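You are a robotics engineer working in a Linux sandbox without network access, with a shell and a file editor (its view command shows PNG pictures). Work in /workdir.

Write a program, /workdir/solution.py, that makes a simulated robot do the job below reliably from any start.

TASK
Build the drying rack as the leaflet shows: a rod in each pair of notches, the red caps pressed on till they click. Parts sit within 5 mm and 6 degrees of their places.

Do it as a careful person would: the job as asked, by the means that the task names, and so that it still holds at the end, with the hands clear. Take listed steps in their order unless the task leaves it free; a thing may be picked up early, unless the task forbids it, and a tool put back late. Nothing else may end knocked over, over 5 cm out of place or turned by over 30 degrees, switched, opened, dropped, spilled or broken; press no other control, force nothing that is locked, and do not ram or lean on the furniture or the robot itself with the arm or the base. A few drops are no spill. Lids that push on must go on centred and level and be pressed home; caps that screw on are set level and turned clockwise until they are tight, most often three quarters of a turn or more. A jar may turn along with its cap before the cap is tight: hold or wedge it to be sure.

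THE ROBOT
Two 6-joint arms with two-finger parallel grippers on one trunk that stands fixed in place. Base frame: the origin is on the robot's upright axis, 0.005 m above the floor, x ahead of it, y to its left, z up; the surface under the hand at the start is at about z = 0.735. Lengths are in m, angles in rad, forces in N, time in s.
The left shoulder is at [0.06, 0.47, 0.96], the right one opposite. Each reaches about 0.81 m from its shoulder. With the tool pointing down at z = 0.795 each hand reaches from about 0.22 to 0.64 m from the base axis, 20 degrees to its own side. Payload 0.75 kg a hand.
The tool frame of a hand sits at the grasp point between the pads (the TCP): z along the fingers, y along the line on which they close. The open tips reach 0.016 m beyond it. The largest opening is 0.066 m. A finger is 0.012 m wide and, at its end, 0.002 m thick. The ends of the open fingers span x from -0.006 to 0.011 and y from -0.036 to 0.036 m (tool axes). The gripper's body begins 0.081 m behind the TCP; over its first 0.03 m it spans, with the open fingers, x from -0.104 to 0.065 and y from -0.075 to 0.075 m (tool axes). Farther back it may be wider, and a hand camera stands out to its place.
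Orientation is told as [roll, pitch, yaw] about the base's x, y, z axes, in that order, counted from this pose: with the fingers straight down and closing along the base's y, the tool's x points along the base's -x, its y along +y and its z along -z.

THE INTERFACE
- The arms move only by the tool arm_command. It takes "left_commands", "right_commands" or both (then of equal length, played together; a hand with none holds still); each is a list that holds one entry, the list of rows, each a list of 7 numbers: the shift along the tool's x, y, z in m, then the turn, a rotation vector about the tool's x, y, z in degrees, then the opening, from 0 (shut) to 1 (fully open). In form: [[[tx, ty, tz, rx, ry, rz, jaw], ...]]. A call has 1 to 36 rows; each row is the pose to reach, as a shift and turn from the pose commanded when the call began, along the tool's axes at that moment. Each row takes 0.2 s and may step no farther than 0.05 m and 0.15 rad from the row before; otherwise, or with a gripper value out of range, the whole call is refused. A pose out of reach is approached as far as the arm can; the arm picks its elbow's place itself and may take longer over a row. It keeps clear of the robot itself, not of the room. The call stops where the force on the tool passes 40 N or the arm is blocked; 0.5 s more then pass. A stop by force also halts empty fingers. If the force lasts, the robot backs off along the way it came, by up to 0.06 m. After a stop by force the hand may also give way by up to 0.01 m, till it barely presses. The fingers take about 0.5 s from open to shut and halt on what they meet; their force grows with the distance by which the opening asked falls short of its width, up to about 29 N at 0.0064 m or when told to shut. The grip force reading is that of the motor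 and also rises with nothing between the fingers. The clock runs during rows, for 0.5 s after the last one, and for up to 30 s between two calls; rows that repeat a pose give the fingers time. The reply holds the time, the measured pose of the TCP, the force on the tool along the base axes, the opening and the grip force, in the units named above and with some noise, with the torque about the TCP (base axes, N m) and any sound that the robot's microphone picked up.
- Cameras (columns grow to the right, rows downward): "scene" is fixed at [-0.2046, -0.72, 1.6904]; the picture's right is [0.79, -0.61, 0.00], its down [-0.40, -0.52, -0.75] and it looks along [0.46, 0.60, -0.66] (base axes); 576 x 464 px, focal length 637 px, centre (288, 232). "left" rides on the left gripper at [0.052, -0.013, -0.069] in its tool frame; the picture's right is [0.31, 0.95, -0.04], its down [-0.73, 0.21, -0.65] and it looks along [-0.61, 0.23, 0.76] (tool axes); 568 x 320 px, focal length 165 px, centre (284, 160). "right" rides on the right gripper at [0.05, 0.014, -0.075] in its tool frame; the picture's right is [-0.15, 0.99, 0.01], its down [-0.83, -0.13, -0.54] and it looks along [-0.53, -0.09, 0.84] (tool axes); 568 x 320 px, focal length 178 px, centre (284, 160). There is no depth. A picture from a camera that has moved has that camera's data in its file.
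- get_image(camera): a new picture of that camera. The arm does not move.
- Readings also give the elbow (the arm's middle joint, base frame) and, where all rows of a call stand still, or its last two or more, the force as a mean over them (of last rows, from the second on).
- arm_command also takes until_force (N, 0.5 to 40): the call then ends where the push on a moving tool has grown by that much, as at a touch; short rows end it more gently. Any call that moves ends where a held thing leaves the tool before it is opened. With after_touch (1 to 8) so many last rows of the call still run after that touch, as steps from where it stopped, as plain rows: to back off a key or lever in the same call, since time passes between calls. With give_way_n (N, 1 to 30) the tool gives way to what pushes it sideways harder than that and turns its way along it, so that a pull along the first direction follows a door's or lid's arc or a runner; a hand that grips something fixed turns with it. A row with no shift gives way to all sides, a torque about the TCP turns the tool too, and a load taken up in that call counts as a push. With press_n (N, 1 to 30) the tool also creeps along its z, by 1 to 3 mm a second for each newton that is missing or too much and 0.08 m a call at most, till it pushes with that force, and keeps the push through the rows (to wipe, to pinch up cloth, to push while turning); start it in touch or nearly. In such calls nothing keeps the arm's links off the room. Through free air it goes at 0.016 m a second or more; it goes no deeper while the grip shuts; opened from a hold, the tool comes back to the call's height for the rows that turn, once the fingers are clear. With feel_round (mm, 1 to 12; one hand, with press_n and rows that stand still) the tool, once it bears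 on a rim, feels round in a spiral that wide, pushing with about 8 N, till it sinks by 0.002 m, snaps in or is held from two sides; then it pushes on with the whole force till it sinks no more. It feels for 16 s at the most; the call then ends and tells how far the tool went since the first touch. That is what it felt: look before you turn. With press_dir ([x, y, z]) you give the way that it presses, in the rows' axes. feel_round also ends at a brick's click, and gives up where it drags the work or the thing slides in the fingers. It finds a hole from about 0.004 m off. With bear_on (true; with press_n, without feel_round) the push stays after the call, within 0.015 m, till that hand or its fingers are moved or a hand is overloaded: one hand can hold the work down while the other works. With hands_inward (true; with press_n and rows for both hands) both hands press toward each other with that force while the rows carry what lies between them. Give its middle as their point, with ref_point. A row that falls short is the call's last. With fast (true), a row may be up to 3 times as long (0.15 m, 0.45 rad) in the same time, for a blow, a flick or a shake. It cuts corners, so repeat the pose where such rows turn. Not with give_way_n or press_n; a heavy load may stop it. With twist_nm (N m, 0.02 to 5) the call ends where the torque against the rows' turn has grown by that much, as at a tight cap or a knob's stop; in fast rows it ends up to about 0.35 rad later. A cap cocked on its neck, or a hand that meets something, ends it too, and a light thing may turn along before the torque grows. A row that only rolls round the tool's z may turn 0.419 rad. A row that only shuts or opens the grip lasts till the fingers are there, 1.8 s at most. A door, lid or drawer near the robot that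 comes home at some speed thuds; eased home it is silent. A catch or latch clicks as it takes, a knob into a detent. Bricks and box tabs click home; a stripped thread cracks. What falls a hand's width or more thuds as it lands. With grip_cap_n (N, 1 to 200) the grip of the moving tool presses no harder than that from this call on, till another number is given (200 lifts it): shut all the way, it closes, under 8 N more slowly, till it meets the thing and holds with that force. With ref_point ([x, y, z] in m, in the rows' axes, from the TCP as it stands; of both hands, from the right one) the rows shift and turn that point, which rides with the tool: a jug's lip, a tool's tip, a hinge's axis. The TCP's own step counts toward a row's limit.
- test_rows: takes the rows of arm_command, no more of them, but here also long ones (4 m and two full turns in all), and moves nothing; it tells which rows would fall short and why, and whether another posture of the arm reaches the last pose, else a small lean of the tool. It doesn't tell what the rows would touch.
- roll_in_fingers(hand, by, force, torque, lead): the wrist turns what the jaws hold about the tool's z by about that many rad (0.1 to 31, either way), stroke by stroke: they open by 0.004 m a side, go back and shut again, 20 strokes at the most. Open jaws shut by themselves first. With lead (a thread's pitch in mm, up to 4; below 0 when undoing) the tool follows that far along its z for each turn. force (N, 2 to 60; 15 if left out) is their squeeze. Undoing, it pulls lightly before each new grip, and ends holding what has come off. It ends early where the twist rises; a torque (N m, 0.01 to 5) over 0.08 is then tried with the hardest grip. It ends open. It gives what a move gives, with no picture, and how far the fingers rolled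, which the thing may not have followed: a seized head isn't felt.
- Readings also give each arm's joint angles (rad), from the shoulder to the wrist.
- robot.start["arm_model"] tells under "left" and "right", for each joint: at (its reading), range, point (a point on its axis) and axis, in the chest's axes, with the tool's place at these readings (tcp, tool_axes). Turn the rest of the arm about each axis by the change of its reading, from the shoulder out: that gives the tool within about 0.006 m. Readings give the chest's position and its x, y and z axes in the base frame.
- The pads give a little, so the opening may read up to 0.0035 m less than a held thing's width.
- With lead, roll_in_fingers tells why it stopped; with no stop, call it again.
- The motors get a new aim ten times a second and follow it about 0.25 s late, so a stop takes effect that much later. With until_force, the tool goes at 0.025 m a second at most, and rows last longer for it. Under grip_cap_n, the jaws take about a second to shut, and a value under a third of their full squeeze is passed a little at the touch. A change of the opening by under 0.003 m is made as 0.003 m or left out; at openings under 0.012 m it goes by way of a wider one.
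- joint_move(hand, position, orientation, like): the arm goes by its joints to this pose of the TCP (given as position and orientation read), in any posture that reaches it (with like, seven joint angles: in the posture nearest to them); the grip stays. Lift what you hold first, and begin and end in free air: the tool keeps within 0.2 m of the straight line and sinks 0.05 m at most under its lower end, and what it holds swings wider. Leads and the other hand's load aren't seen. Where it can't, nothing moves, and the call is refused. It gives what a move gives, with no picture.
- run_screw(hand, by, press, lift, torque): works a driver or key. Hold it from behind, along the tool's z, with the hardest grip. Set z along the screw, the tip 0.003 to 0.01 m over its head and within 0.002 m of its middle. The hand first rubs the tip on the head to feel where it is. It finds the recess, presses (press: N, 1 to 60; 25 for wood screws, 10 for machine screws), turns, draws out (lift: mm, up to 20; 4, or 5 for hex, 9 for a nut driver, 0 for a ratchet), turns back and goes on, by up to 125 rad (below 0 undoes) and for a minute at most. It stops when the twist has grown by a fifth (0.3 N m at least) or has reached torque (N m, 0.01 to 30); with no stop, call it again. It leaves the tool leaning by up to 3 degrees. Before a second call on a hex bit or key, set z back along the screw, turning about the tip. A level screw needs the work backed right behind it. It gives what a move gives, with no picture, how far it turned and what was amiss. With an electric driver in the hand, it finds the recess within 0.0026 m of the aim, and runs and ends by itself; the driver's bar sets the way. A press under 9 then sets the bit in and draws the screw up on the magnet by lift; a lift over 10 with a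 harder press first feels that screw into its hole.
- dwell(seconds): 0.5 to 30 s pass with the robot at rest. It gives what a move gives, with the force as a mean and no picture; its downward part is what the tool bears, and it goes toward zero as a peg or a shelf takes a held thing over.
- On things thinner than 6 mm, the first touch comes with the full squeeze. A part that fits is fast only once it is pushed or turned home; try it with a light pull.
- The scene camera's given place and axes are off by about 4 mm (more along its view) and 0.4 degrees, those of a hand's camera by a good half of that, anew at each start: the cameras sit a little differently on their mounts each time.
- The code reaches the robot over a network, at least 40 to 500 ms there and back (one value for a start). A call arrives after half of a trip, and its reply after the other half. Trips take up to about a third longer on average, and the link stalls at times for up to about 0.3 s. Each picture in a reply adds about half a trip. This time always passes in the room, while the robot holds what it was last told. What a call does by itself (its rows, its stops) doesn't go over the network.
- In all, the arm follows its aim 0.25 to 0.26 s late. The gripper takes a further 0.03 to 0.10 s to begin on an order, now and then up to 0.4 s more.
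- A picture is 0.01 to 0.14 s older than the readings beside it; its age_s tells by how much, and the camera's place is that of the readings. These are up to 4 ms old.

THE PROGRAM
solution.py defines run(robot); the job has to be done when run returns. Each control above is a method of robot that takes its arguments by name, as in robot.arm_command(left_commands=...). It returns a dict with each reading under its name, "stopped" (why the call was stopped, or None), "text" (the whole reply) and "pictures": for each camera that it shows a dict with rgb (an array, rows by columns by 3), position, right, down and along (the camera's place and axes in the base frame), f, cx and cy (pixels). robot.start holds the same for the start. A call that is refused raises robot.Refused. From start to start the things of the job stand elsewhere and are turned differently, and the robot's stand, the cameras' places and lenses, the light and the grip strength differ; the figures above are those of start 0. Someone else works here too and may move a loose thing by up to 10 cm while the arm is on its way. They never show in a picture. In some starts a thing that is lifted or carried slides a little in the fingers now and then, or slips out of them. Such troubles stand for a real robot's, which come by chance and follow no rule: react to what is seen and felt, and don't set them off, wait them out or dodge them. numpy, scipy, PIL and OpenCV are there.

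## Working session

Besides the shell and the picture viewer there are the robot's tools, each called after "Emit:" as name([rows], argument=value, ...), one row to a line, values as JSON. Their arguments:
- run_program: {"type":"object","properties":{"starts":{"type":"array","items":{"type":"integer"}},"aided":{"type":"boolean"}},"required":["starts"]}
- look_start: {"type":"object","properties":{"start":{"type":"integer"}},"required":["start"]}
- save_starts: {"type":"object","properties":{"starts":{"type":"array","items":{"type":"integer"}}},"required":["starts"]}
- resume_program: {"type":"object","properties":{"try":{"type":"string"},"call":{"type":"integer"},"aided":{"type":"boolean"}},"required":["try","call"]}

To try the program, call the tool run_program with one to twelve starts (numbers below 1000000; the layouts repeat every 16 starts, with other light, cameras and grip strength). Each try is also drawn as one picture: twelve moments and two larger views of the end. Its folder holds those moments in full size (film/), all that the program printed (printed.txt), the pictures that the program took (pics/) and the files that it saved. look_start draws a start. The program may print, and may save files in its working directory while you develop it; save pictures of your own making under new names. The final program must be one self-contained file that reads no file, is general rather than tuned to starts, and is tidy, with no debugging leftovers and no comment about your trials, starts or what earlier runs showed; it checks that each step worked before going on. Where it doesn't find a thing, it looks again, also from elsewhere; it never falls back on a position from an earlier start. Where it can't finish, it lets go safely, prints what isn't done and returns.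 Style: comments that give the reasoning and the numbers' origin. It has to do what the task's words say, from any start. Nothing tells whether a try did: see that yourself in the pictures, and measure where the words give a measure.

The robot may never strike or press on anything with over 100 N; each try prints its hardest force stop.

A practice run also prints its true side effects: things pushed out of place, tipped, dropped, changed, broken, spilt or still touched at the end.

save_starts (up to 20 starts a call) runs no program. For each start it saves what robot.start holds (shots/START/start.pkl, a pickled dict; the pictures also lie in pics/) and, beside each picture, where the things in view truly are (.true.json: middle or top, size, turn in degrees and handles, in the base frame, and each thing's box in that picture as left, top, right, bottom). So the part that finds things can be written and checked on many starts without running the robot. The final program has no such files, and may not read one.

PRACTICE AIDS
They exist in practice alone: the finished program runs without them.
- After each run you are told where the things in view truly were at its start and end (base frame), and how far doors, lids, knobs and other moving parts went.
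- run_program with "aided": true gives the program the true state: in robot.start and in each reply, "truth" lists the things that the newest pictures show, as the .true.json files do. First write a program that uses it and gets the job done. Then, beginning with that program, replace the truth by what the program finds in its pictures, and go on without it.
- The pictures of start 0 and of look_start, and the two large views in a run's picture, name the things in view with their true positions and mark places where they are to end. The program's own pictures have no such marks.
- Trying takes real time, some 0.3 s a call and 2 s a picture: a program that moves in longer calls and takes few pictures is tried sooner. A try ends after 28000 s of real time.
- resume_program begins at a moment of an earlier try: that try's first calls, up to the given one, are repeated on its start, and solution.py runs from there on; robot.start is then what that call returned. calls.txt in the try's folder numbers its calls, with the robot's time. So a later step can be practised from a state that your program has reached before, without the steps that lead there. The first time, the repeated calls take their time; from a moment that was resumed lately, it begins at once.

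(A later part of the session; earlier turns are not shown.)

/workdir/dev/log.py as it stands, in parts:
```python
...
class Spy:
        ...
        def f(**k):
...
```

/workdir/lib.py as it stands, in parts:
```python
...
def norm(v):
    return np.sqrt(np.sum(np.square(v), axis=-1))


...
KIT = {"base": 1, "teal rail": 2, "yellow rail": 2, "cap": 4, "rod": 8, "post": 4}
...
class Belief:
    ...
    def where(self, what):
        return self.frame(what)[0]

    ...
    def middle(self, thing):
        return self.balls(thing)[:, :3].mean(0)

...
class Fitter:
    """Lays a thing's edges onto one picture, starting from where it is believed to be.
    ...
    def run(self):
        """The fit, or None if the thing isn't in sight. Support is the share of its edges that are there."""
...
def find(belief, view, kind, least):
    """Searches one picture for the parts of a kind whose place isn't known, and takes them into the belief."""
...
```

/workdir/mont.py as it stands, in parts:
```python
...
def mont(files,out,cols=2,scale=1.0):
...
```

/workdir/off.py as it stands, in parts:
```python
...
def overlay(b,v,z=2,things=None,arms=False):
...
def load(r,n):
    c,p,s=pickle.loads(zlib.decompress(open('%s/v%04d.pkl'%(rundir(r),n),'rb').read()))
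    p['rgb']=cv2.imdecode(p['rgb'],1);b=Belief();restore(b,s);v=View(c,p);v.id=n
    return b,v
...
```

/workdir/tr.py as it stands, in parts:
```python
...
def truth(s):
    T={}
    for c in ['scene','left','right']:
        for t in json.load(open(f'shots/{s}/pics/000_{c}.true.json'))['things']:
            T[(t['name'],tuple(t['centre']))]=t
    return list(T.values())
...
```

```bash
cd /workdir && cat src/f_motion.py src/g_looking.py
```

```text
# ---------------------------------------------------------------- moving

class Setback(Exception):
    """A step didn't work out. The job takes stock and tries again."""


class Room:
    """What one arm has to keep clear of, as things stand."""

    FAR = 0.04  # gaps wider than this aren't told apart

    def __init__(self, belief, hand, but=(), other_arm=True):
        self.belief, self.hand = belief, hand
        self.load = [belief.balls(thing, thing.local) for thing in belief.on(hand) if thing not in but]
        balls = [belief.balls(thing) for thing in belief.known() if thing.parent != hand and thing not in but]
        if other_arm:
            balls.append(belief.arm_balls(OTHER[hand]))
        self.balls = np.concatenate([np.zeros((0, 4)), *balls])
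        self.solids = TRUNK
        if belief.base.parent:
            plate = placed(belief.base.shape.solids[:1], belief.where(belief.base), belief.scale)
            self.solids = np.concatenate([TRUNK, plate, belief.leaflet])

    def gaps(self, q, opening=None, load=None):
        """The least gap to anything, for each of some postures."""
        links = [shifted(T, self.belief[self.hand, "stand"]) for T in forward(self.hand, np.atleast_2d(q))]
        opening = self.belief.opening[self.hand] if opening is None else opening
        gaps = np.full(len(links[0]), self.FAR)
        for limb in self.belief.limbs[self.hand]:
            T = limb.frame(links, opening)
            margin = 0 if limb.finger else 0.004 if limb.link == 2 else 0.012
            i, j = np.nonzero(norm(apply(T, [limb.middle]) - self.balls[:, :3]) < limb.radius + self.FAR)
            local = np.einsum("ni,nij->nj", self.balls[j, :3] - T[i, :3, 3], T[i, :3, :3])
            np.minimum.at(gaps, i, outside(limb.solid[None], local) - self.balls[j, 3] - margin)
            skin = apply(T, limb.skin)
            floor = self.belief.table + (0 if limb.finger else 0.014)  # only fingers go below the trays' rims
            gaps = np.minimum(gaps, np.minimum(outside(self.solids, skin), skin[..., 2] - floor).min(1) - margin)
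        for balls in self.load if load is None else load:
            centres = apply(links[2], balls[:, :3])
            free = np.minimum(outside(self.solids, centres), centres[..., 2] - self.belief.table)
            if len(self.balls):
                distance, nearest = cKDTree(self.balls[:, :3]).query(centres)
                free = np.minimum(free, distance - self.balls[nearest, 3])
            gaps = np.minimum(gaps, (free - balls[:, 3]).min(1))
        return gaps

    def route(self, start, goal):
        """Postures to go through, straight in the joints, 25 mm clear of all but what is near at either end."""
        ends = np.array([start, goal])
        end_gaps, end_tools = self.gaps(ends), forward(self.hand, ends)[2]

        def free(a, b):
            for spacing in (0.08, 0.015):
                q = np.linspace(a, b, int(sweep(self.hand, a, b) / spacing) + 3)
                away = norm(forward(self.hand, q)[2][:, None, :3, 3] - end_tools[:, :3, 3])
                if np.any(self.gaps(q) < np.minimum((0.7 * end_gaps - 0.002 + 0.1 * away).min(1), 0.025)):
                    return False
            return True

        if free(start, goal):
            return [start, goal]
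        # Else by way of one or two chance postures, the shortest detours first.
        vias = start + DICE.random((900, 1)) * (goal - start) + DICE.normal(size=(900, 6)) * DICE.random((900, 1))
        vias = vias[in_range(vias) & in_workspace(forward(self.hand, vias)[2])]
        vias = vias[self.gaps(vias) > 0.03]
        reached = [], []
        for via in sorted(vias, key=lambda q: norm(q - start) + norm(q - goal))[:120]:
            for end, found in zip(ends, reached):
                if free(end, via):
                    found.append(via)
            for a, b in itertools.product(reached[0][-4:], reached[1][-4:]):
                if (a is via or b is via) and (a is b or free(a, b)):
                    return [start, a, goal] if a is b else [start, a, b, goal]
        raise Setback("no free way for the %s arm" % self.hand)


def in_workspace(tools):
    """Over the table and the robot's own plate: what stands elsewhere in the room isn't known."""
    return (abs(tools[..., 1, 3]) < 0.75) & (tools[..., 0, 3] > 0.1)


def sweep(hand, a, b):
    """About how far the gripper, or the end of a part in it, travels between two postures."""
    tools = forward(hand, np.linspace(a, b, 5))[2]
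    return norm(np.diff(apply(tools, [0.12 * EX, -0.12 * EX, -WRIST * EZ]), axis=0)).max(1).sum()


class Arms:
    """Sends the commands, and makes up for the joints' sag and friction from the readings."""

    FULL_OPENING = 0.066
    DROOP = np.array([0, 1.2, 0.5, 0, 1.5, 0]) * DEG    # of each joint, for a metre of lever
    FRICTION = np.array([0.25, 0.7, 0.6, 0.45, 0.35, 0.45]) * DEG  # by which it trails its command

    def __init__(self, robot, belief):
        self.robot, self.belief = robot, belief
        self.take_in(robot.start)
        self.aim = {hand: self.read_pose(hand) for hand in HANDS}
        self.jaws = dict(belief.opening)
        self.lead = {hand: np.zeros(6) for hand in HANDS}  # commanded less wanted joint angles
        self.astray = set(HANDS)  # hands whose commanded pose isn't known exactly

    def read_pose(self, hand):
        R = Rotation.from_euler("xyz", self.reply[hand + "_orientation"]).as_matrix()
        return pose(self.reply[hand + "_position"], R @ np.diag([-1.0, 1, -1]))

    def take_in(self, reply):
        self.reply = reply
        for hand in HANDS:
            self.belief.read(hand, inverse(hand, self.read_pose(hand)))
            self.belief.opening[hand] = reply[hand + "_opening"]

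    def send(self, hand, poses, **options):
        """One call. Raises a Setback if it ended early."""
        steps = inv(self.aim[hand]) @ poses
        jaw = min(1, self.jaws[hand] / self.FULL_OPENING)
        rows = np.c_[steps[:, :3, 3], rotvec(steps[:, :3, :3]) / DEG, np.full(len(steps), jaw)].round(6)
        self.take_in(self.robot.arm_command(**{hand + "_commands": [rows.tolist()]}, **options))
        self.aim[hand] = poses[-1]
        if self.reply["stopped"] or "out of reach" in self.reply["text"]:
            self.aim[hand], self.lead[hand] = self.read_pose(hand), np.zeros(6)
            self.astray.add(hand)
            raise Setback("the %s arm stopped: %s" % (hand, self.reply["stopped"] or "out of reach"))

    def anchor(self, hand):
        """Rows count from the commanded pose, which isn't told. A joint move to where the hand is makes it known."""
        position, orientation = (list(self.reply[hand + key]) for key in ("_position", "_orientation"))
        aim = self.read_pose(hand)
        try:
            self.take_in(self.robot.joint_move(hand=hand, position=position, orientation=orientation,
                                               like=list(self.reply[hand + "_joint angles"])))
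        except self.robot.Refused:
            return
        self.aim[hand] = aim
        self.astray.discard(hand)

    def play(self, hand, legs, speed=1.0):
        """Runs through legs of commanded postures, easing in and out of each, within the rows' limits."""
        poses = []
        for q in legs:
            tools = forward(hand, q)[2]
            turn = norm(rotvec(tools[1:, :3, :3] @ tools[:-1, :3, :3].swapaxes(1, 2)))
            rows = np.max([norm(np.diff(tools[:, :3, 3], axis=0)) / 0.046, turn / 0.14,
                           abs(np.diff(q, axis=0)).max(1) / 0.2], axis=0) / speed
            clock = np.r_[0, np.cumsum(rows + 1e-9)]
            n = int(clock[-1] + min(clock[-1], 1) + 1)
            shares = np.where(np.arange(n) % max(n - 1, 1), 1, 0.5)
            ticks = np.cumsum(shares) / shares.sum() * clock[-1]
            poses += list(forward(hand, np.stack([np.interp(ticks, clock, joint) for joint in q.T], -1))[2])
        while poses:
            # A rotation vector is ambiguous from half a turn on.
            turn = norm(rotvec((inv(self.aim[hand]) @ poses[:36])[:, :3, :3]))
            n = np.argmax(np.r_[turn, 4] > 2.95)
            self.send(hand, np.array(poses[:n]))
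            poses = poses[n:]

    def expect(self, hand, q, change):
        """Sets the lead for joints that are to arrive at q after this change."""
        share = np.tanh(abs(change) / (2 * self.FRICTION))
        usual = self.DROOP * jacobian(hand, q)[2] + self.FRICTION * np.sign(change)
        self.lead[hand] += share * (usual - self.lead[hand])

    def command(self, hand, q):
        return (q + self.lead[hand]).clip(JOINT_LOW, JOINT_HIGH)

    def travel(self, hand, T):
        """Goes through free air to a tool pose, to within a few mm."""
        belief = self.belief
        goal = belief.reading_for(hand, T)
        route = Room(belief, hand).route(belief.posture(hand), goal + belief.sag(hand, goal))
        if hand in self.astray:
            self.anchor(hand)
        commands = [inverse(hand, self.aim[hand])]
        for a, b in zip(route, route[1:]):
            self.expect(hand, b, b - a)
            commands.append(self.command(hand, b - belief.sag(hand, b)))
        self.play(hand, [np.linspace(a, b, 60) for a, b in zip(commands, commands[1:])])

    def step(self, hand, T, gain=0.7):
        """One short, straight move. Returns by how much the tool is still off, and leads by more of that."""
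        goal = self.belief.reading_for(hand, T)
        whole = gap(self.aim[hand], forward(hand, self.command(hand, goal))[2])
        n = int(max(norm(whole[:3]) / 0.012, norm(whole[3:]) / 0.06)) + 1
        self.send(hand, np.array([advanced(self.aim[hand], whole * i / n) for i in range(1, n + 1)]))
        self.lead[hand] += gain * (goal - self.belief.reading[hand])
        return gap(self.belief.where(hand), T)

    def settle(self, hand, T, within, points=((0, 0, 0),), tries=12):
        """Steps until some points of the tool's frame are within so far of where the pose T has them."""
        for _ in range(tries):
            if norm(apply(T, points) - apply(self.belief.where(hand), points)).max() < within:
                return True
            self.step(hand, T)
        return False

    def grip(self, hand, opening):
        if opening != self.jaws[hand]:
            self.jaws[hand] = opening
            self.send(hand, self.aim[hand][None])


# ---------------------------------------------------------------- looking

class Eyes:
    """Takes the pictures, and brings the cameras to where they see well."""

    TRUSTED = 0.42  # a fit with less support is taken to have missed

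    def __init__(self, robot, belief, arms):
        self.robot, self.belief, self.arms = robot, belief, arms
        self.last = {camera: View(camera, robot.get_image(camera=camera)["pictures"][camera])
                     for camera in (*HANDS, "scene")}
        belief.mount["scene"] = self.last["scene"].given
        for hand in HANDS:
            belief.mount[hand] = inv(arms.read_pose(hand)) @ self.last[hand].given
            belief.limbs[hand] = limbs(belief.mount[hand][:3, 3])

    def snap(self, camera):
        view = self.last[camera] = View(camera, self.robot.get_image(camera=camera)["pictures"][camera])
        self.recall(view)
        return view

    def recall(self, view):
        """A hand camera's place tells where its arm read to be."""
        if view.camera in HANDS:
            self.belief.read(view.camera, inverse(view.camera, view.given @ inv(self.belief.mount[view.camera])))

    def study(self, view, things):
        """Fits the things one by one, so that each narrows the search for the next. Gives those in sight."""
        fits = {}
        for thing in things:
            fit = Fitter(self.belief, view, thing).run()
            if fit and fit.length > 20:
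                fits[thing] = fit
                if fit.support > self.TRUSTED:
                    self.belief.learn(*fit.update)
        return fits

    def look(self, camera, things):
        return self.study(self.snap(camera), things)

    def vantage(self, hand, points, things, near=0.14, bonus=None):
        """Takes the free hand to where its camera sees most of the points. False if there is no such place."""
        belief, n = self.belief, 6000
        self.arms.grip(hand, Arms.FULL_OPENING)
        mount = belief.mount[hand]
        sight = unit(np.c_[DICE.normal(size=(n, 2)), -0.25 - abs(DICE.normal(size=n))])
        distance = near + 0.3 * DICE.random(n) ** 2
        eyes = points.mean(0) - sight * distance[:, None]
        # In the tool's axes the clear part of the picture lies ahead of and between the fingertips.
        clear = np.c_[DICE.uniform(-0.6, -0.05, n), DICE.uniform(-0.3, 0.3, n), np.ones(n)]
        R = axes_along(sight, DICE.normal(size=(n, 3))) @ axes_along(clear, EX).swapaxes(1, 2)
        tools = pose(eyes - R @ mount[:3, 3], R)
        q = inverse(hand, tools)
        keep = in_range(q) & in_workspace(tools) & (tools[:, 2, 3] > belief.table + 0.07)
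        tools, q, eyes, sight, distance = (a[keep] for a in (tools, q, eyes, sight, distance))
        local = apply(inv(tools), points)
        fingers = np.array([placed(limb.solid, limb.frame([pose()] * 3, Arms.FULL_OPENING), 1, 2 * MM)
                            for limb in belief.limbs[hand] if limb.finger])
        framed = (self.last[hand].shows(apply(inv(mount), local), 14)
                  & ~hidden(fingers, mount[:3, 3], local.reshape(-1, 3)).reshape(local.shape[:2]))
        ease = -1.5 * distance - 0.04 * abs(q - belief.posture(hand)).max(1) - 0.05 * strain(q)
        ease += bonus(q, sight) if bonus else 0
        room, rated = Room(belief, hand), []
        order = np.argsort(-framed.mean(1) - ease)[:400]
        for i in order[room.gaps(q[order]) > 0.03][:30]:
            share = (framed[i] & ~hidden(belief.screens(hand, things, q[i]), eyes[i], points)).mean()
            rated += [(share + ease[i], i)] if share > 0.2 else []
        for _, i in sorted(rated, reverse=True)[:3]:
            try:
                self.arms.travel(hand, tools[i])
                return True
            except Setback:
                continue
        return False

    def stand_aside(self, hand, points):
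        """Takes an arm back and out of the scene camera's view of the points."""
        belief = self.belief
        q = np.array([(pan, lift, bend, 0, np.pi - lift - bend, belief.reading[hand][5].clip(-1.5, 1.5))
                      for pan in np.linspace(-1.5, 1.5, 13)
                      for lift, bend in ((-0.9, 2.5), (-0.4, 2.05), (0, 1.7), (0.5, 1.1))])
        tools = forward(hand, q)[2]
        cost = [hidden(np.concatenate(belief.arm_solids(hand, 3 * MM, posture)), belief.mount["scene"][:3, 3],
                       points).mean() for posture in q] + 0.004 * norm(q - belief.posture(hand))
        cost += (Room(belief, hand).gaps(q) < 0.035) | (abs(abs(tools[:, 1, 3]) - 0.5) > 0.32)
        self.arms.travel(hand, tools[cost.argmin()])

    def overview(self, points=None):
        if points is None:
            points = np.mgrid[0.22:0.72:12j, -0.58:0.58:24j, 0.76:0.76:1j].reshape(3, -1).T
        for hand in HANDS:
            self.stand_aside(hand, points)
        return self.snap("scene")

    def find_base(self):
        belief = self.belief
        if not find(belief, self.overview(), "base", 0.5):
            raise Setback("the base isn't to be seen")
        # The leaflet stands behind the base and leans back; this slab is in front of wherever that may be.
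        behind = pose(belief.where(belief.base)[:3, 3] + 0.16 * EX, rot(30 * DEG * EY))
        belief.leaflet = placed(box((0, -0.3, 0.06), (0.3, 0.3, 0.4))[None], behind)

    def calibrate(self):
        """Each camera looks at the base out of very different postures, which tells the arm's errors apart."""
        belief, views = self.belief, [self.last["scene"]]
        base = belief.base
        points = apply(belief.where(base), base.shape.edges[::40, :3])
        for hand in HANDS:
            postures = [belief.posture(hand)]

            def novelty(q, _):
                return 0.4 * norm((q[:, None] - postures) * (1, 1, 1, 1, 1.5, 0.6)).min(1).clip(0, 1.5)

            for _ in range(6):
                if self.vantage(hand, points, [base], 0.2, novelty):
                    postures.append(belief.posture(hand))
                    views.append(self.snap(hand))
                    self.study(views[-1], [base])
            self.stand_aside(hand, points)
        # The first fits were reckoned about poses that were degrees off, so all are gone through once more.
        now = dict(belief.reading)
        belief.P = np.diag(belief.prior ** 2)
        belief.doubt(base, spread((8, 8, 0), (0, 0, 2)))
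        for view in views:
            self.recall(view)
            self.study(view, [base])
        for hand in HANDS:
            belief.read(hand, now[hand])
```

```bash
cd /workdir && cat build.py dev/log.py dev/survey.py dev/jit.py fake.py off.py ov.py t_find.py t_cal.py t_servo.py tr.py mont.py
```

```text
import sys,glob
def source(dev):
    fs=sorted(glob.glob('/workdir/src/[a-y]_*.py'))
    s=''.join(open(f).read() for f in fs)
    for d in dev: s+='\n\n'+open('/workdir/'+d).read()
    return s
if __name__=='__main__':
    open('/workdir/solution.py','w').write(source(sys.argv[1:]))
    open('/workdir/lib.py','w').write(source([]))
import pickle as _pk, time as _tm, copy as _cp, sys as _sys
np.set_printoptions(precision=2, suppress=True, linewidth=200)
class _D: pass
D = _D(); D.n = 0; D.calls = []; D.t = 0; D.f = open('log.txt', 'w'); D.t0 = _tm.time(); D.c = 0
def L(*a):
    print('[%4d %5.0f]' % (D.c, D.t), *a, file=D.f, flush=True)
def state(b):
    ix = {t: i for i, t in enumerate(b.things)}
    return dict(x=b.x.copy(), P=b.P.copy(), reading=dict(b.reading), opening=dict(b.opening), mount=dict(b.mount), leaflet=b.leaflet,
                things=[(ix.get(t.parent, t.parent), t.local, {k: v for k, v in vars(t).items() if k not in ('parent', 'local')}) for t in b.things],
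                extra={k: v for k, v in vars(b).items() if k in ('trays',)})
def restore(b, s):
    b.x, b.P, b.leaflet = s['x'].copy(), s['P'].copy(), s['leaflet']
    b.reading, b.opening, b.mount = dict(s['reading']), dict(s['opening']), dict(s['mount'])
    vars(b).update(s.get('extra', {}))
    for h in HANDS: b.limbs[h] = limbs(b.mount[h][:3, 3])
    for t, (p, l, e) in zip(b.things, s['things']):
        t.parent, t.local = b.things[p] if isinstance(p, int) else p, l
        vars(t).update(e)
class Spy:
    def __init__(s, r): s.r = r; s.start = r.start; s.Refused = r.Refused
    def __getattr__(s, name):
        def f(**k):
            r = getattr(s.r, name)(**k); D.c += 1
            if name == 'get_image':
                p = r['pictures'][k['camera']]; D.pic = {a: p[a] for a in p.keys()}
            elif 't' in r:
                D.t = r['t']
                if r['stopped'] or 'reach' in r['text'] or 'sound' in r['text'] or 'press_n' in k or 'short' in r['text']:
                    L('TEXT', name, ' | '.join(l for l in r['text'].split('\n') if not l.startswith(('left_', 'right_', 'chest', 't:')))[:500])
            return r
        return f
_snap = Eyes.snap
def snap(self, camera):
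    v = _snap(self, camera); D.n += 1; v.id = D.n
    p = dict(D.pic); p['rgb'] = cv2.imencode('.png', np.array(p['rgb']))[1]
    import zlib
    open('v%04d.pkl' % D.n, 'wb').write(zlib.compress(_pk.dumps((camera, p, state(self.belief))), 1))
    return v
Eyes.snap = snap
_study = Eyes.study
def study(self, view, things):
    b = self.belief
    before = {t: b.relative(view.camera, t)[0] for t in things}
    fits = _study(self, view, things)
    o = ''
    for t, f in fits.items():
        g = gap(before[t], b.relative(view.camera, t)[0])
        o += ' %s%d %.2f/%d(%.1f,%.1f)' % (t.kind[:4], b.things.index(t), f.support, f.length, norm(g[:3]) / MM, norm(g[3:]) / DEG)
    L('  see v%d %s' % (getattr(view, 'id', 0), view.camera), o)
    return fits
Eyes.study = study
_send = Arms.send
def send(self, hand, poses, **o):
    try: _send(self, hand, poses, **o)
    finally:
        D.calls.append((hand, _sys._getframe(1).f_code.co_name, len(poses), inverse(hand, poses[-1]), self.belief.reading[hand].copy(), self.lead[hand].copy(), list(self.reply[hand + '_wrist_force']), D.t))
Arms.send = send
def finish():
    _pk.dump(D.calls, open('calls.pkl', 'wb')); print('calls', D.c, 't', D.t, 'wall %.0f' % (_tm.time() - D.t0), 'cpu %.0f' % _tm.process_time())
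def run(robot):
    robot = Spy(robot)
    b = Belief(); arms = Arms(robot, b); eyes = Eyes(robot, b, arms)
    try:
        eyes.find_base(); eyes.calibrate()
        L('scale', b.scale, 'table', b.table, b.where(b.base)[:3, 3] / MM)
        for h in HANDS: L(h, b[h, 'zero'] / DEG, b[h, 'sag'] / DEG, b[h, 'stand'] / MM, b[h, 'mount'] / spread(1, 1), np.sqrt(np.diag(b.P))[b.slot[h, 'mount']] / spread(1, 1))
        v = eyes.overview()
        for k in list(KIT)[1:4]: find(b, v, k, .5)
        R = [t for t in b.known() if t.kind == 'cap']
        c = np.mean([b.middle(t) for t in R], 0) + [0.08, .12, 0]
        for i in range(2):
            eyes.vantage('right', c + DICE.uniform(-.09, .09, (20, 3)) * [1, 1, 0], R, .2, lambda q, s: -.5 * s[:, 2] + .2 * DICE.random(len(q)))
            eyes.look('right', b.known())
        for h in HANDS:
            for i in range(2):
                eyes.vantage(h, b.middle(b.base)[None] + DICE.normal(size=3) * .04, [], .2, lambda q, s: DICE.random(len(q)) * .2)
                T = b.where(h)
                for d in (15, 0, -5, -10):
                    T2 = shifted(T, d * MM * EZ + DICE.normal(size=3) * MM)
                    n = D.c; ok = arms.settle(h, T2, .5 * MM); L('settle', ok, D.c - n)
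            eyes.stand_aside(h, b.middle(b.base)[None])
    finally:
        finish()
def run(robot):
    robot = Spy(robot)
    b = Belief(); arms = Arms(robot, b); eyes = Eyes(robot, b, arms)
    h = 'right'; eyes.overview()
    q = np.array([.4, .6, 1.1, .4, 1.0, .3]); arms.travel(h, forward(h, q)[2])
    qc = inverse(h, arms.aim[h]); d = np.array([1, 1, -1, 1, 1, 1.]) * DEG
    def jm(T):
        r = robot.joint_move(hand=h, position=T[:3, 3].tolist(), orientation=Rotation.from_matrix(T[:3, :3] @ np.diag([-1., 1, -1])).as_euler('xyz').tolist(), like=list(arms.reply[h + '_joint angles']))
        arms.take_in(r); arms.aim[h] = T
    for mode in ('row', 'jm', 'tiny', 'still', 'slow', 'big', 'jmbig'):
        for sg in (1, -1):
            qc = qc + sg * 3 * d; arms.send(h, forward(h, np.array([qc - sg * 1.5 * d, qc]))[2]); E = []; t = D.t
            for i in range(14):
                s = sg * d * dict(tiny=.002, big=.6, jmbig=.6).get(mode, .1); qc = qc + s
                if mode[:2] == 'jm': jm(forward(h, qc)[2])
                else: arms.send(h, forward(h, np.array([qc] * 3 if mode == 'still' else [qc - s * j / 6 for j in range(5, -1, -1)] if mode == 'slow' else [qc]))[2])
                E.append((b.reading[h] - qc) / DEG)
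            E = np.array(E); L(mode, sg, '%.1fs' % ((D.t - t) / 14), E[2:].mean(0), E[2:].std(0)); L('     q3', E[:, 2], '\n                  q6', E[:, 5])
    L(arms.reply['text'])
    finish()
"""kinematic stand-in for the robot, to catch coding errors"""
from off import *
class Fake:
    class Refused(Exception): pass
    def __init__(s,n):
        s.start=start(n);s.T={h:rd(s.start,h) for h in HANDS};s.o={h:.066 for h in HANDS};s.t=0
        s.m={h:inv(s.T[h])@View(h,s.start['pictures'][h]).given for h in HANDS}
    def rep(s):
        r=dict(s.start);r['text']='';r['t']=s.t
        for h in HANDS:
            r[h+'_position']=s.T[h][:3,3];r[h+'_orientation']=Rotation.from_matrix(s.T[h][:3,:3]@np.diag([-1.,1,-1])).as_euler('xyz');r[h+'_opening']=s.o[h]
        return r
    def arm_command(s,**k):
        for h in HANDS:
            if h+'_commands' in k:
                T0=s.T[h];assert len(k[h+'_commands'][0])<=36
                for r in k[h+'_commands'][0]:
                    T=T0@pose(r[:3],rot(np.array(r[3:6])*DEG));g=gap(s.T[h],T);assert norm(g[:3])<.05 and norm(g[3:])<.15,g
                    s.T[h]=T;s.o[h]=r[6]*.066;s.t+=.2
        s.t+=.8;return s.rep()
    def joint_move(s,**k): return s.rep()
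    def dwell(s,**k): return s.rep()
    def get_image(s,camera):
        p=dict(s.start['pictures'][camera])
        if camera in HANDS: C=s.T[camera]@s.m[camera];p.update(position=C[:3,3],right=C[:3,0],down=C[:3,1],along=C[:3,2],rgb=p['rgb']*0)
        return {'pictures':{camera:p}}
if __name__=='__main__':
    import os
    f=Fake(int(sys.argv[1]));os.makedirs('tmp/fake',exist_ok=True);os.chdir('tmp/fake')
    g={};exec(compile(open('/workdir/solution.py').read(),'/workdir/solution.py','exec'),g);g['run'](f)
import build
open('/workdir/lib.py','w').write(build.source([]))
import lib
from lib import *
from mont import mont
from tr import truth,start
import pickle,time,sys,glob
np.set_printoptions(precision=2,suppress=True,linewidth=200)
def rd(r,h): return pose(r[h+'_position'],Rotation.from_euler('xyz',r[h+'_orientation']).as_matrix()@np.diag([-1.,1,-1]))
def fresh(S):
    b=Belief();V={c:View(c,S['pictures'][c]) for c in('scene','left','right')}
    b.mount['scene']=V['scene'].given
    for h in HANDS:
        T=rd(S,h);b.mount[h]=inv(T)@V[h].given;b.read(h,inverse(h,T));b.opening[h]=S[h+'_opening'];b.limbs[h]=limbs(b.mount[h][:3,3])
    return b,V
def overlay(b,v,z=2,things=None,arms=False):
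    im=cv2.resize(v.rgb[:,:,::-1],None,fx=z,fy=z,interpolation=cv2.INTER_CUBIC)
    for t in things or b.known():
        f=Fitter(b,v,t)
        if f.choose_visible():
            for u in (f.samples()[0]+.5)*z-.5: cv2.circle(im,(int(round(u[0])),int(round(u[1]))),1 if z>3 else 0,(255,0,200),-1)
    if arms:
        C=b.camera(v.camera)[0]
        for h in HANDS:
            L=[shifted(T,b[h,'stand']) for T in forward(h,b.posture(h))]
            for l in b.limbs[h]:
                if h==v.camera and not l.finger: continue
                P=apply(inv(C)@l.frame(L,b.opening[h]),l.skin);P=P[P[:,2]>.005]
                if len(P)>2: cv2.polylines(im,[cv2.convexHull(((v.project(P)+.5)*z).astype(np.int32))],True,(0,255,0))
    return im
import zlib
_src=open('/workdir/dev/log.py').read();exec(_src[_src.index('def state'):_src.index('class Spy')])
def rundir(r):
    if '/' in str(r): return r
    a=str(r).split(':');return sorted(glob.glob('/workdir/runs/%s_start%s'%(('%03d'%int(a[0]),a[1]) if len(a)>1 else ('*',a[0]))))[-1]
def load(r,n):
    c,p,s=pickle.loads(zlib.decompress(open('%s/v%04d.pkl'%(rundir(r),n),'rb').read()))
    p['rgb']=cv2.imdecode(p['rgb'],1);b=Belief();restore(b,s);v=View(c,p);v.id=n
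    return b,v
def label(im,t): cv2.putText(im,str(t),(5,18),0,.6,(0,255,0),2);return im
"""ov.py RUN:START cols zoom ids... : overlays of belief before each picture (suffix f: after a fit)"""
from off import *
ims=[]
for a in sys.argv[4:]:
    b,v=load(sys.argv[1],int(a.rstrip('fr')))
    if a[-1]=='f':
        for t in b.known():
            f=Fitter(b,v,t).run()
            if f and f.support>.42: b.learn(*f.update)
    z=float(sys.argv[3])
    im=cv2.resize(v.rgb[:,:,::-1],None,fx=z,fy=z,interpolation=cv2.INTER_CUBIC) if a[-1]=='r' else overlay(b,v,z)
    ims.append(label(im if v.camera=='scene' else im[:int(240*z)],a+v.camera))
mont(ims,'tmp/a.png',int(sys.argv[2]))
from off import *
ims=[]
for s in map(int,sys.argv[1:]):
    b,V=fresh(start(s));v=V['scene'];o=''
    for kind in KIT:
        t=time.time();F=find(b,v,kind,.3)
        o+=' | %s %.1fs '%(kind,time.time()-t)+' '.join('%.2f'%f.support for f in [Fitter(b,v,x).run() for x in F] if f)
    tb=[t for t in truth(s) if 'base' in t['name']][0]
    print(s,'k %.3f/%.3f'%(b.scale,tb['size'][0]/.29),(b.where(b.base)[:2,3]-tb['centre'][:2])*1e3 if b.base.parent else None,o)
    ims.append(overlay(b,v,2,arms=True))
mont(ims,'tmp/a.png',2)
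from off import *
# camera pose from the base alone (true scale, true base pose), against the reading
for s in (32,33,34,37,42):
    tb=[t for t in truth(s%16) if 'base' in t['name']][0];k=tb['size'][0]/.29
    bf,_=load('8:%d'%s,14);B=bf.where(bf.base);B[:3,3]=[*tb['centre'][:2],tb['foot_top_z'][0]]
    for n in range(2,14):
        b0,v=load('8:%d'%s,n);b,_=load('8:%d'%s,14);h=v.camera
        b.read(h,b0.reading[h]);T0=b.relative(h,b.base)[0];b.P*=0;b.doubt(b.base,spread(2,.7));f=Fitter(b,v,b.base);r=f.run()
        T=f.T@nudge(f.u[:6]);res=gap(inv(T0),inv(T))/spread(1,1)
        T[:3,3]*=k/b.scale;tool=B@inv(T)@inv(b.mount[h]);rdg=forward(h,b.reading[h])[2]
        g=gap(rdg,tool)
        print(s,h[0],b.reading[h],'%.2f'%r.support,'res',res,'world',g[:3]/MM,'wrist',(apply(tool,[-.2*EZ])-apply(rdg,[-.2*EZ]))[0]/MM)
from off import *
for f in sorted(glob.glob(sys.argv[1]+'/calls.pkl')):
    C=pickle.load(open(f,'rb'))
    for h in HANDS:
        c=[x for x in C if x[0]==h];Q=np.array([x[4] for x in c]);E=(np.array([x[3] for x in c])-Q)[1:]/DEG;dq=np.diff(Q,axis=0)/DEG
        lev=np.array([jacobian(h,q)[2] for q in Q[1:]]);o=''
        for j in range(6):
            m=(abs(dq[:,j])>.5)&(abs(E[:,j])<4);A=np.c_[np.ones(len(E)),lev[:,j],np.sign(dq[:,j])][m]
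            x=np.linalg.solve(A.T@A+np.diag([.3,.01,.01]),A.T@E[m,j]);o+=' | %5.2f %5.2f %4.2f (%.2f)'%(*x,np.std(E[m,j]-A@x))
        print(f[14:16],h[0],o)
import json,pickle,numpy as np
def truth(s):
    T={}
    for c in ['scene','left','right']:
        for t in json.load(open(f'shots/{s}/pics/000_{c}.true.json'))['things']:
            T[(t['name'],tuple(t['centre']))]=t
    return list(T.values())
def start(s): return pickle.load(open(f'shots/{s}/start.pkl','rb'))
import sys,cv2,numpy as np
def mont(files,out,cols=2,scale=1.0):
    ims=[cv2.imread(f) if isinstance(f,str) else f for f in files]
    ims=[cv2.resize(i,None,fx=scale,fy=scale,interpolation=cv2.INTER_CUBIC if scale>1 else cv2.INTER_AREA) for i in ims]
    h=max(i.shape[0] for i in ims);w=max(i.shape[1] for i in ims)
    rows=(len(ims)+cols-1)//cols
    M=np.zeros((rows*h,cols*w,3),np.uint8)
    for k,i in enumerate(ims):
        M[k//cols*h:k//cols*h+i.shape[0],k%cols*w:k%cols*w+i.shape[1]]=i
    cv2.imwrite(out,M)
if __name__=='__main__':
    mont(sys.argv[4:],sys.argv[1],int(sys.argv[2]),float(sys.argv[3]))
```

View /workdir/start0/pics/000_scene.png

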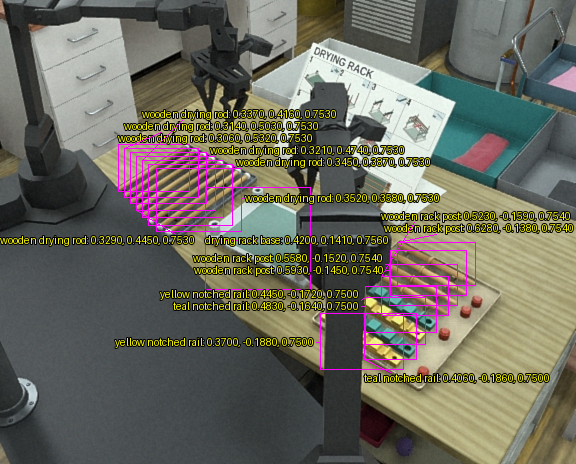

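View /workdir/tmp/layouts.png

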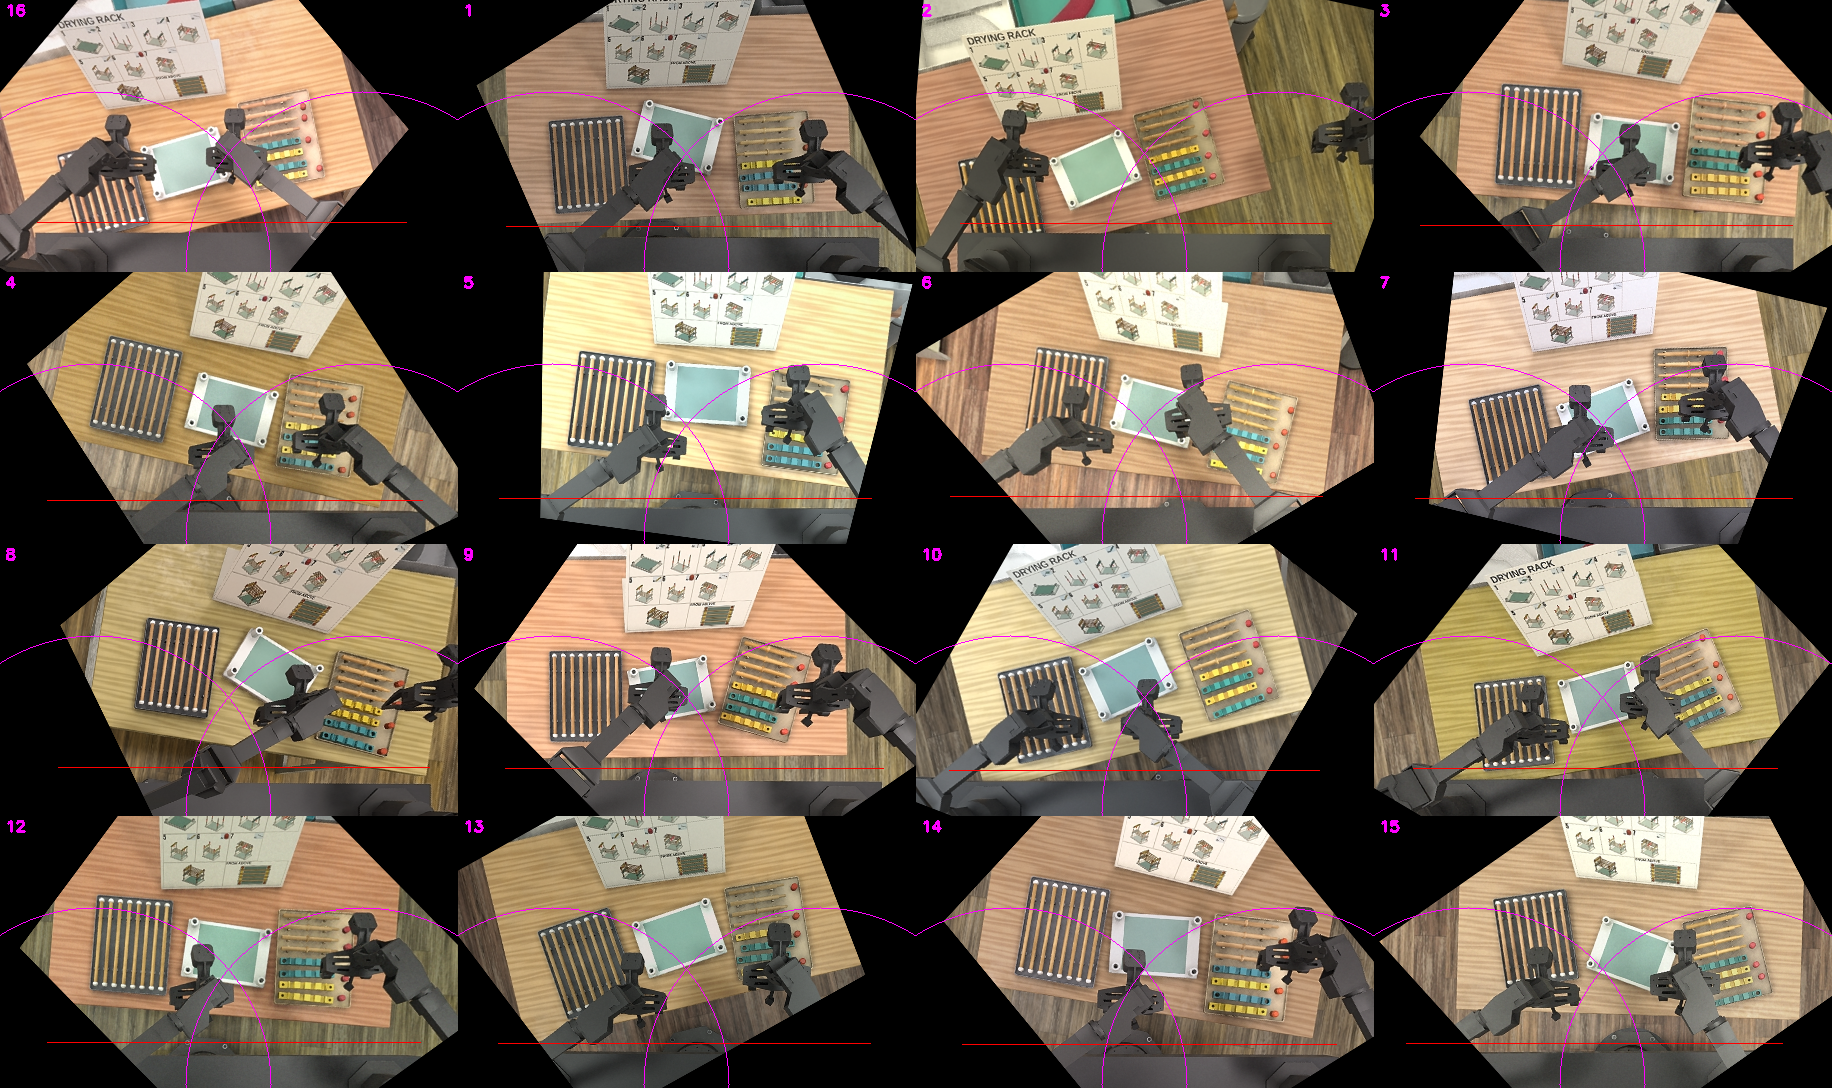

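```bash
cd /workdir && export OMP_NUM_THREADS=1 && python ov.py 8:32 2 1.6 14r 15r 16r 3r 9r 5r && ls tmp | head -50
```

```text
a.png
b.png
c.png
d.png
fake
fit.pkl
fit3.pkl
layouts.png
objs.pkl
rows_left.pkl
rows_right.pkl
```

View /workdir/tmp/a.png

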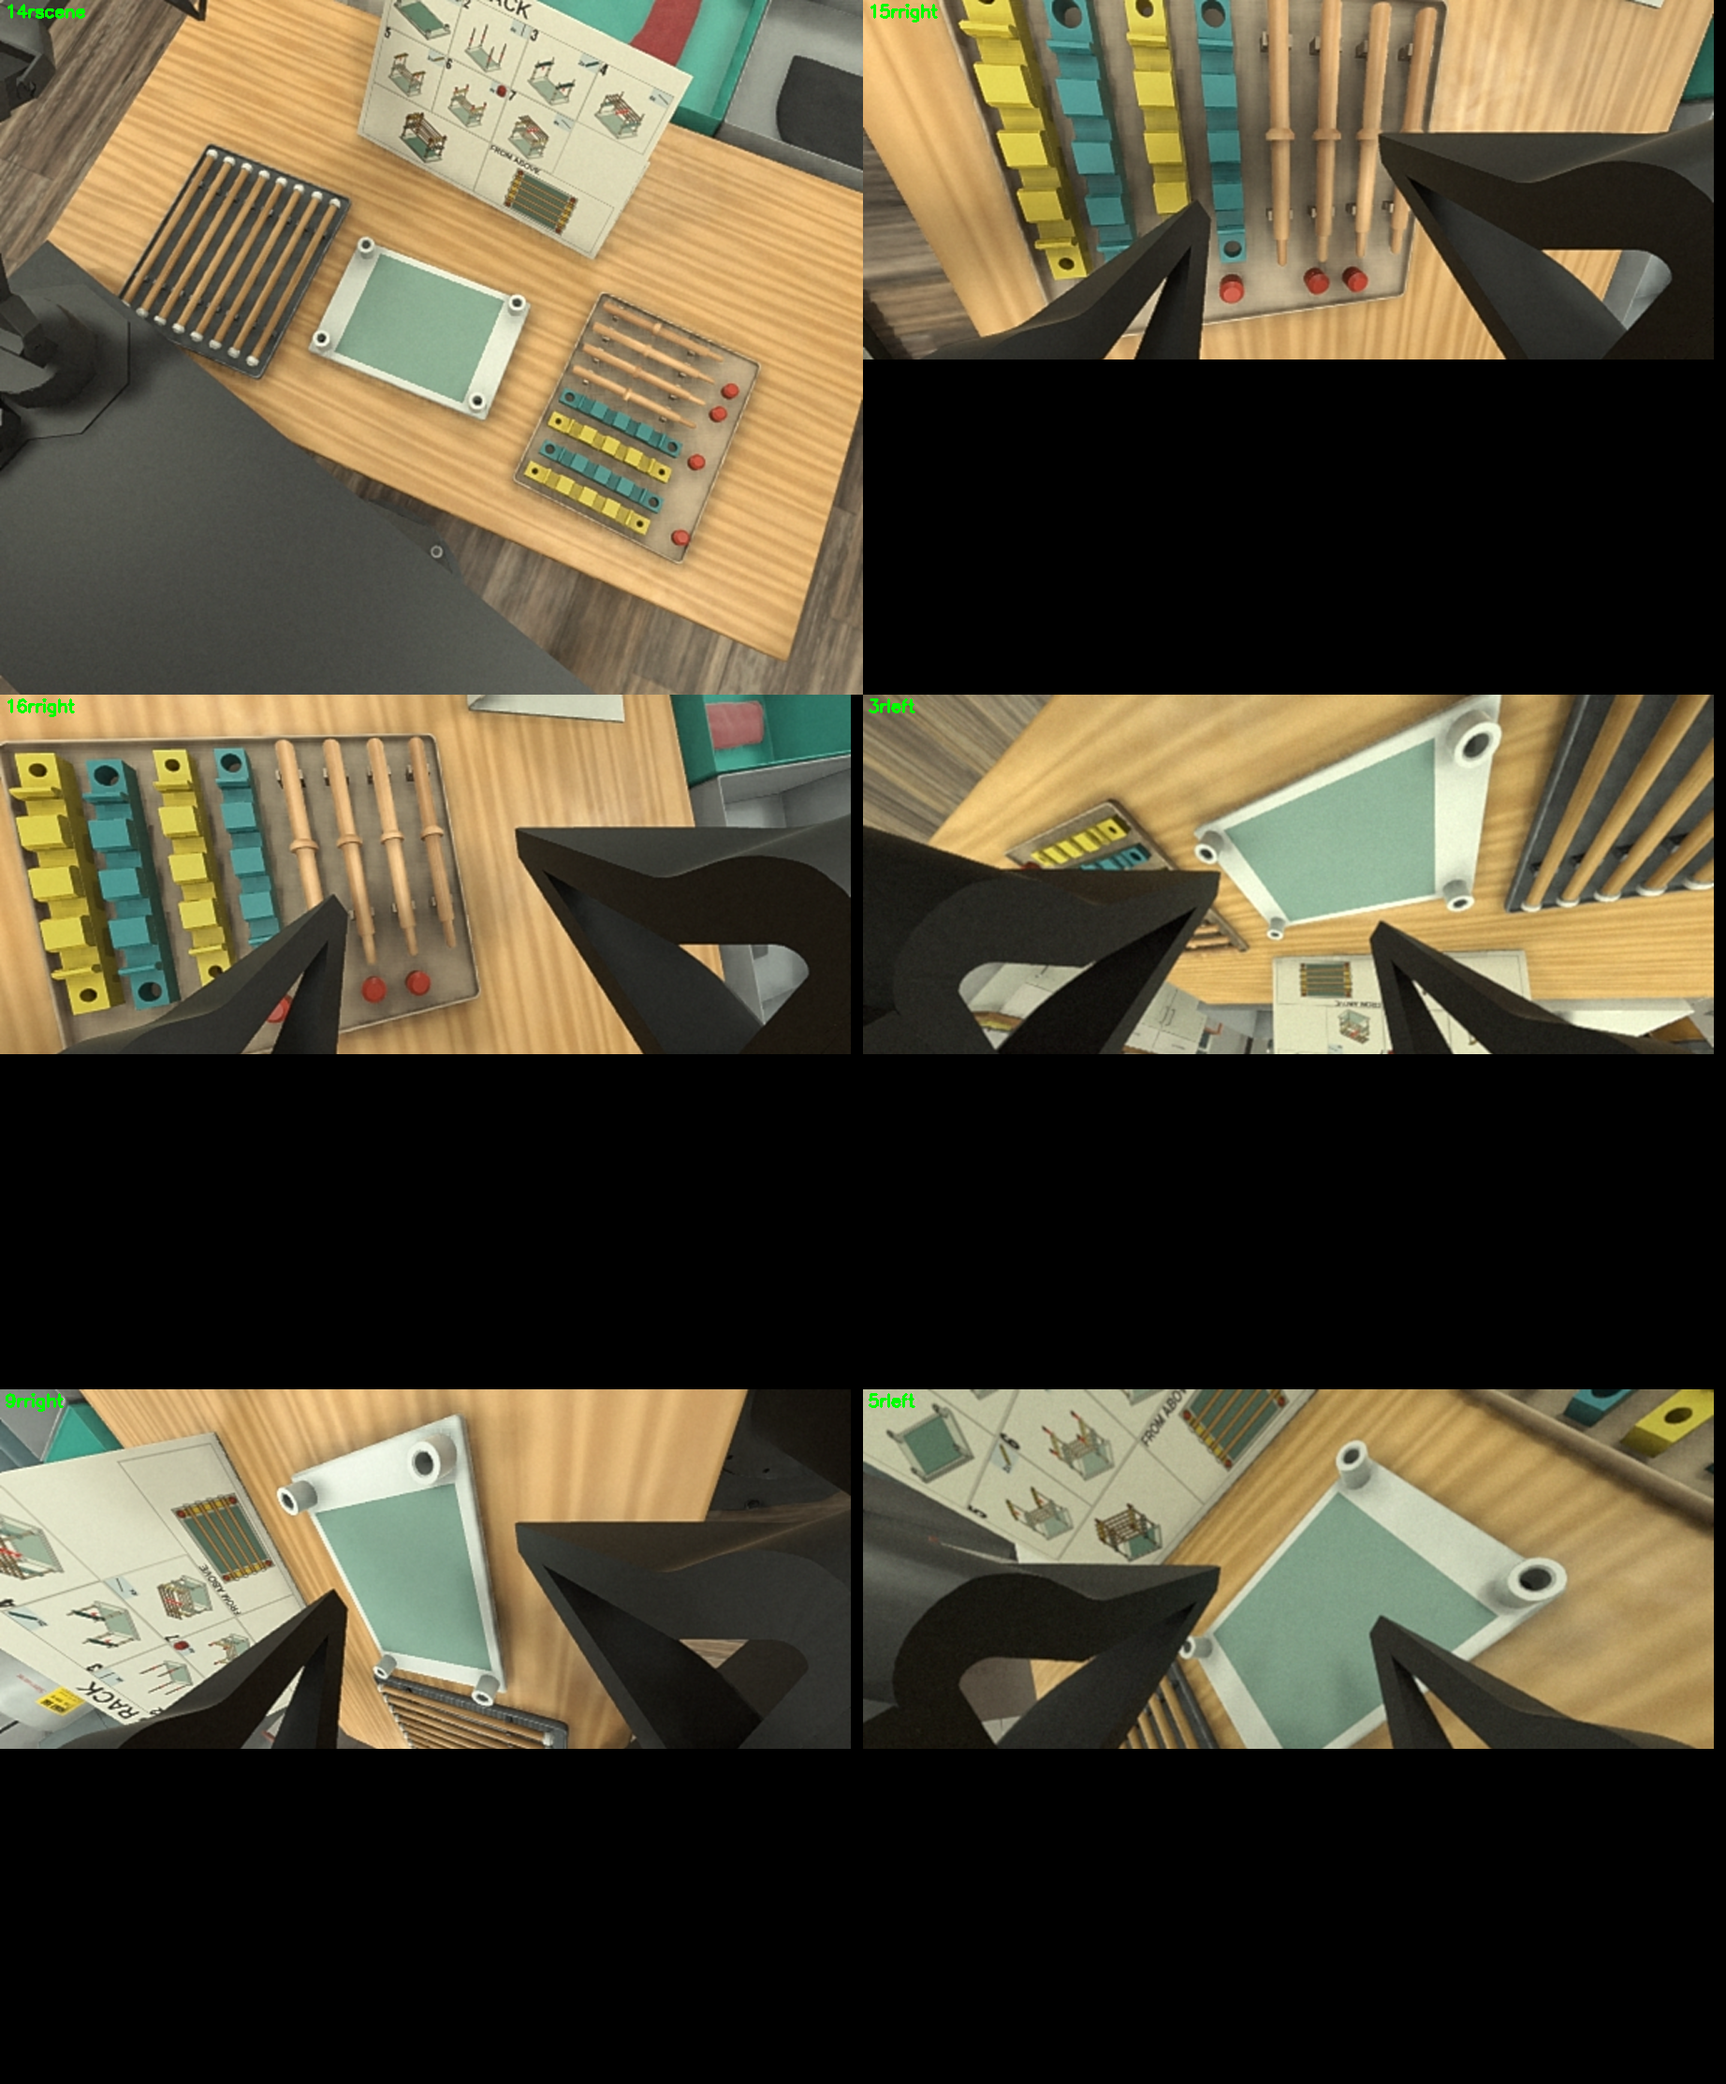

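```bash
cd /workdir && export OMP_NUM_THREADS=1 && cat > t_find2.py <<'E'
from off import *
ims=[]
def err(b,t,s):
    tr=[x for x in truth(s%16) if t.kind.split()[-1] in x['name']]
    tb=[x for x in truth(s%16) if 'base' in x['name']][0]
    off=b.where(b.base)[:2,3]-tb['centre'][:2]
    return min([norm(b.middle(t)[:2]-x['centre'][:2]) for x in tr]+[9])*1e3
for s in (32,33,34,37,42,40):
  for n in map(int,sys.argv[1:]):
    b,v=load('8:%d'%s,n);o=''
    for kind in (list(KIT)[1:] if n==14 else ['post']):
        t=time.time();F=find(b,v,kind,.25)
        if kind in('rod','post'): o+='\n    %s %.1fs '%(kind,time.time()-t)+' '.join('%.2f(%d)'%(f.support,err(b,x,s)) for f,x in [(Fitter(b,v,x).run(),x) for x in F] if f)
    print(s,n,o)
    ims.append(overlay(b,v,1.5)[:560])
mont(ims,'tmp/a.png',2)
E
python t_find2.py 14; python -c "
from tr import *
for t in truth(0): print(t)" | cut -c1-220 | head -5
```

```text
32 14 
    rod 1.9s 0.79(4) 0.77(4) 0.75(3) 0.76(3) 0.72(7) 0.67(27) 0.71(3) 0.70(2)
    post 1.1s 0.68(2) 0.66(2) 0.57(178) 0.50(14)
33 14 
    rod 1.6s 0.74(37) 0.76(6) 0.75(7) 0.74(6) 0.73(6) 0.69(8) 0.71(7) 0.66(6)
    post 0.9s 0.65(2) 0.60(3) 0.47(155) 0.58(188)
34 14 
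    rod 1.5s 0.82(7) 0.77(30) 0.73(3) 0.82(2) 0.84(31) 0.75(2) 0.79(4) 0.74(3)
    post 1.1s 0.64(4) 0.64(3) 0.63(3) 0.54(414)
37 14 
    rod 1.8s 0.74(7) 0.74(3) 0.74(6) 0.71(8) 0.73(8) 0.68(4) 0.71(3) 0.73(35)
    post 1.0s 0.57(1) 0.55(3) 0.49(255) 0.54(4)
42 14 
    rod 1.8s 0.64(7) 0.66(36) 0.61(5) 0.58(19) 0.61(8) 0.66(10) 0.42(14) 0.58(8)
    post 1.2s 0.62(6) 0.63(5) 0.55(722) 0.56(556)
40 14 
    rod 1.7s 0.79(33) 0.74(15) 0.74(14) 0.74(16) 0.72(16) 0.73(16) 0.72(15) 0.71(16)
    post 1.1s 0.53(15) 0.61(9) 0.61(10) 0.62(8)
{'name': 'drying rack base', 'centre': [0.42, 0.141, 0.756], 'size': [0.272, 0.188, 0.042], 'yaw': -74.0, 'tilt': 0, 'foot_top_z': [0.735, 0.777], 'box': [326, 17, 506, 150]}
{'name': 'wooden rack post', 'centre': [0.628, -0.138, 0.754], 'size': [0.021, 0.021, 0.184], 'yaw': -168.0, 'tilt': 90, 'foot_top_z': [0.743, 0.765], 'box': [253, 190, 318, 211]}
{'name': 'wooden rack post', 'centre': [0.593, -0.145, 0.754], 'size': [0.021, 0.021, 0.184], 'yaw': -168.0, 'tilt': 90, 'foot_top_z': [0.743, 0.765], 'box': [248, 180, 315, 202]}
{'name': 'wooden rack post', 'centre': [0.558, -0.152, 0.754], 'size': [0.021, 0.021, 0.184], 'yaw': -168.0, 'tilt': 90, 'foot_top_z': [0.743, 0.765], 'box': [242, 169, 311, 193]}
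{'name': 'wooden rack post', 'centre': [0.523, -0.159, 0.754], 'size': [0.021, 0.021, 0.184], 'yaw': -168.0, 'tilt': 90, 'foot_top_z': [0.743, 0.765], 'box': [235, 157, 307, 183]}
```

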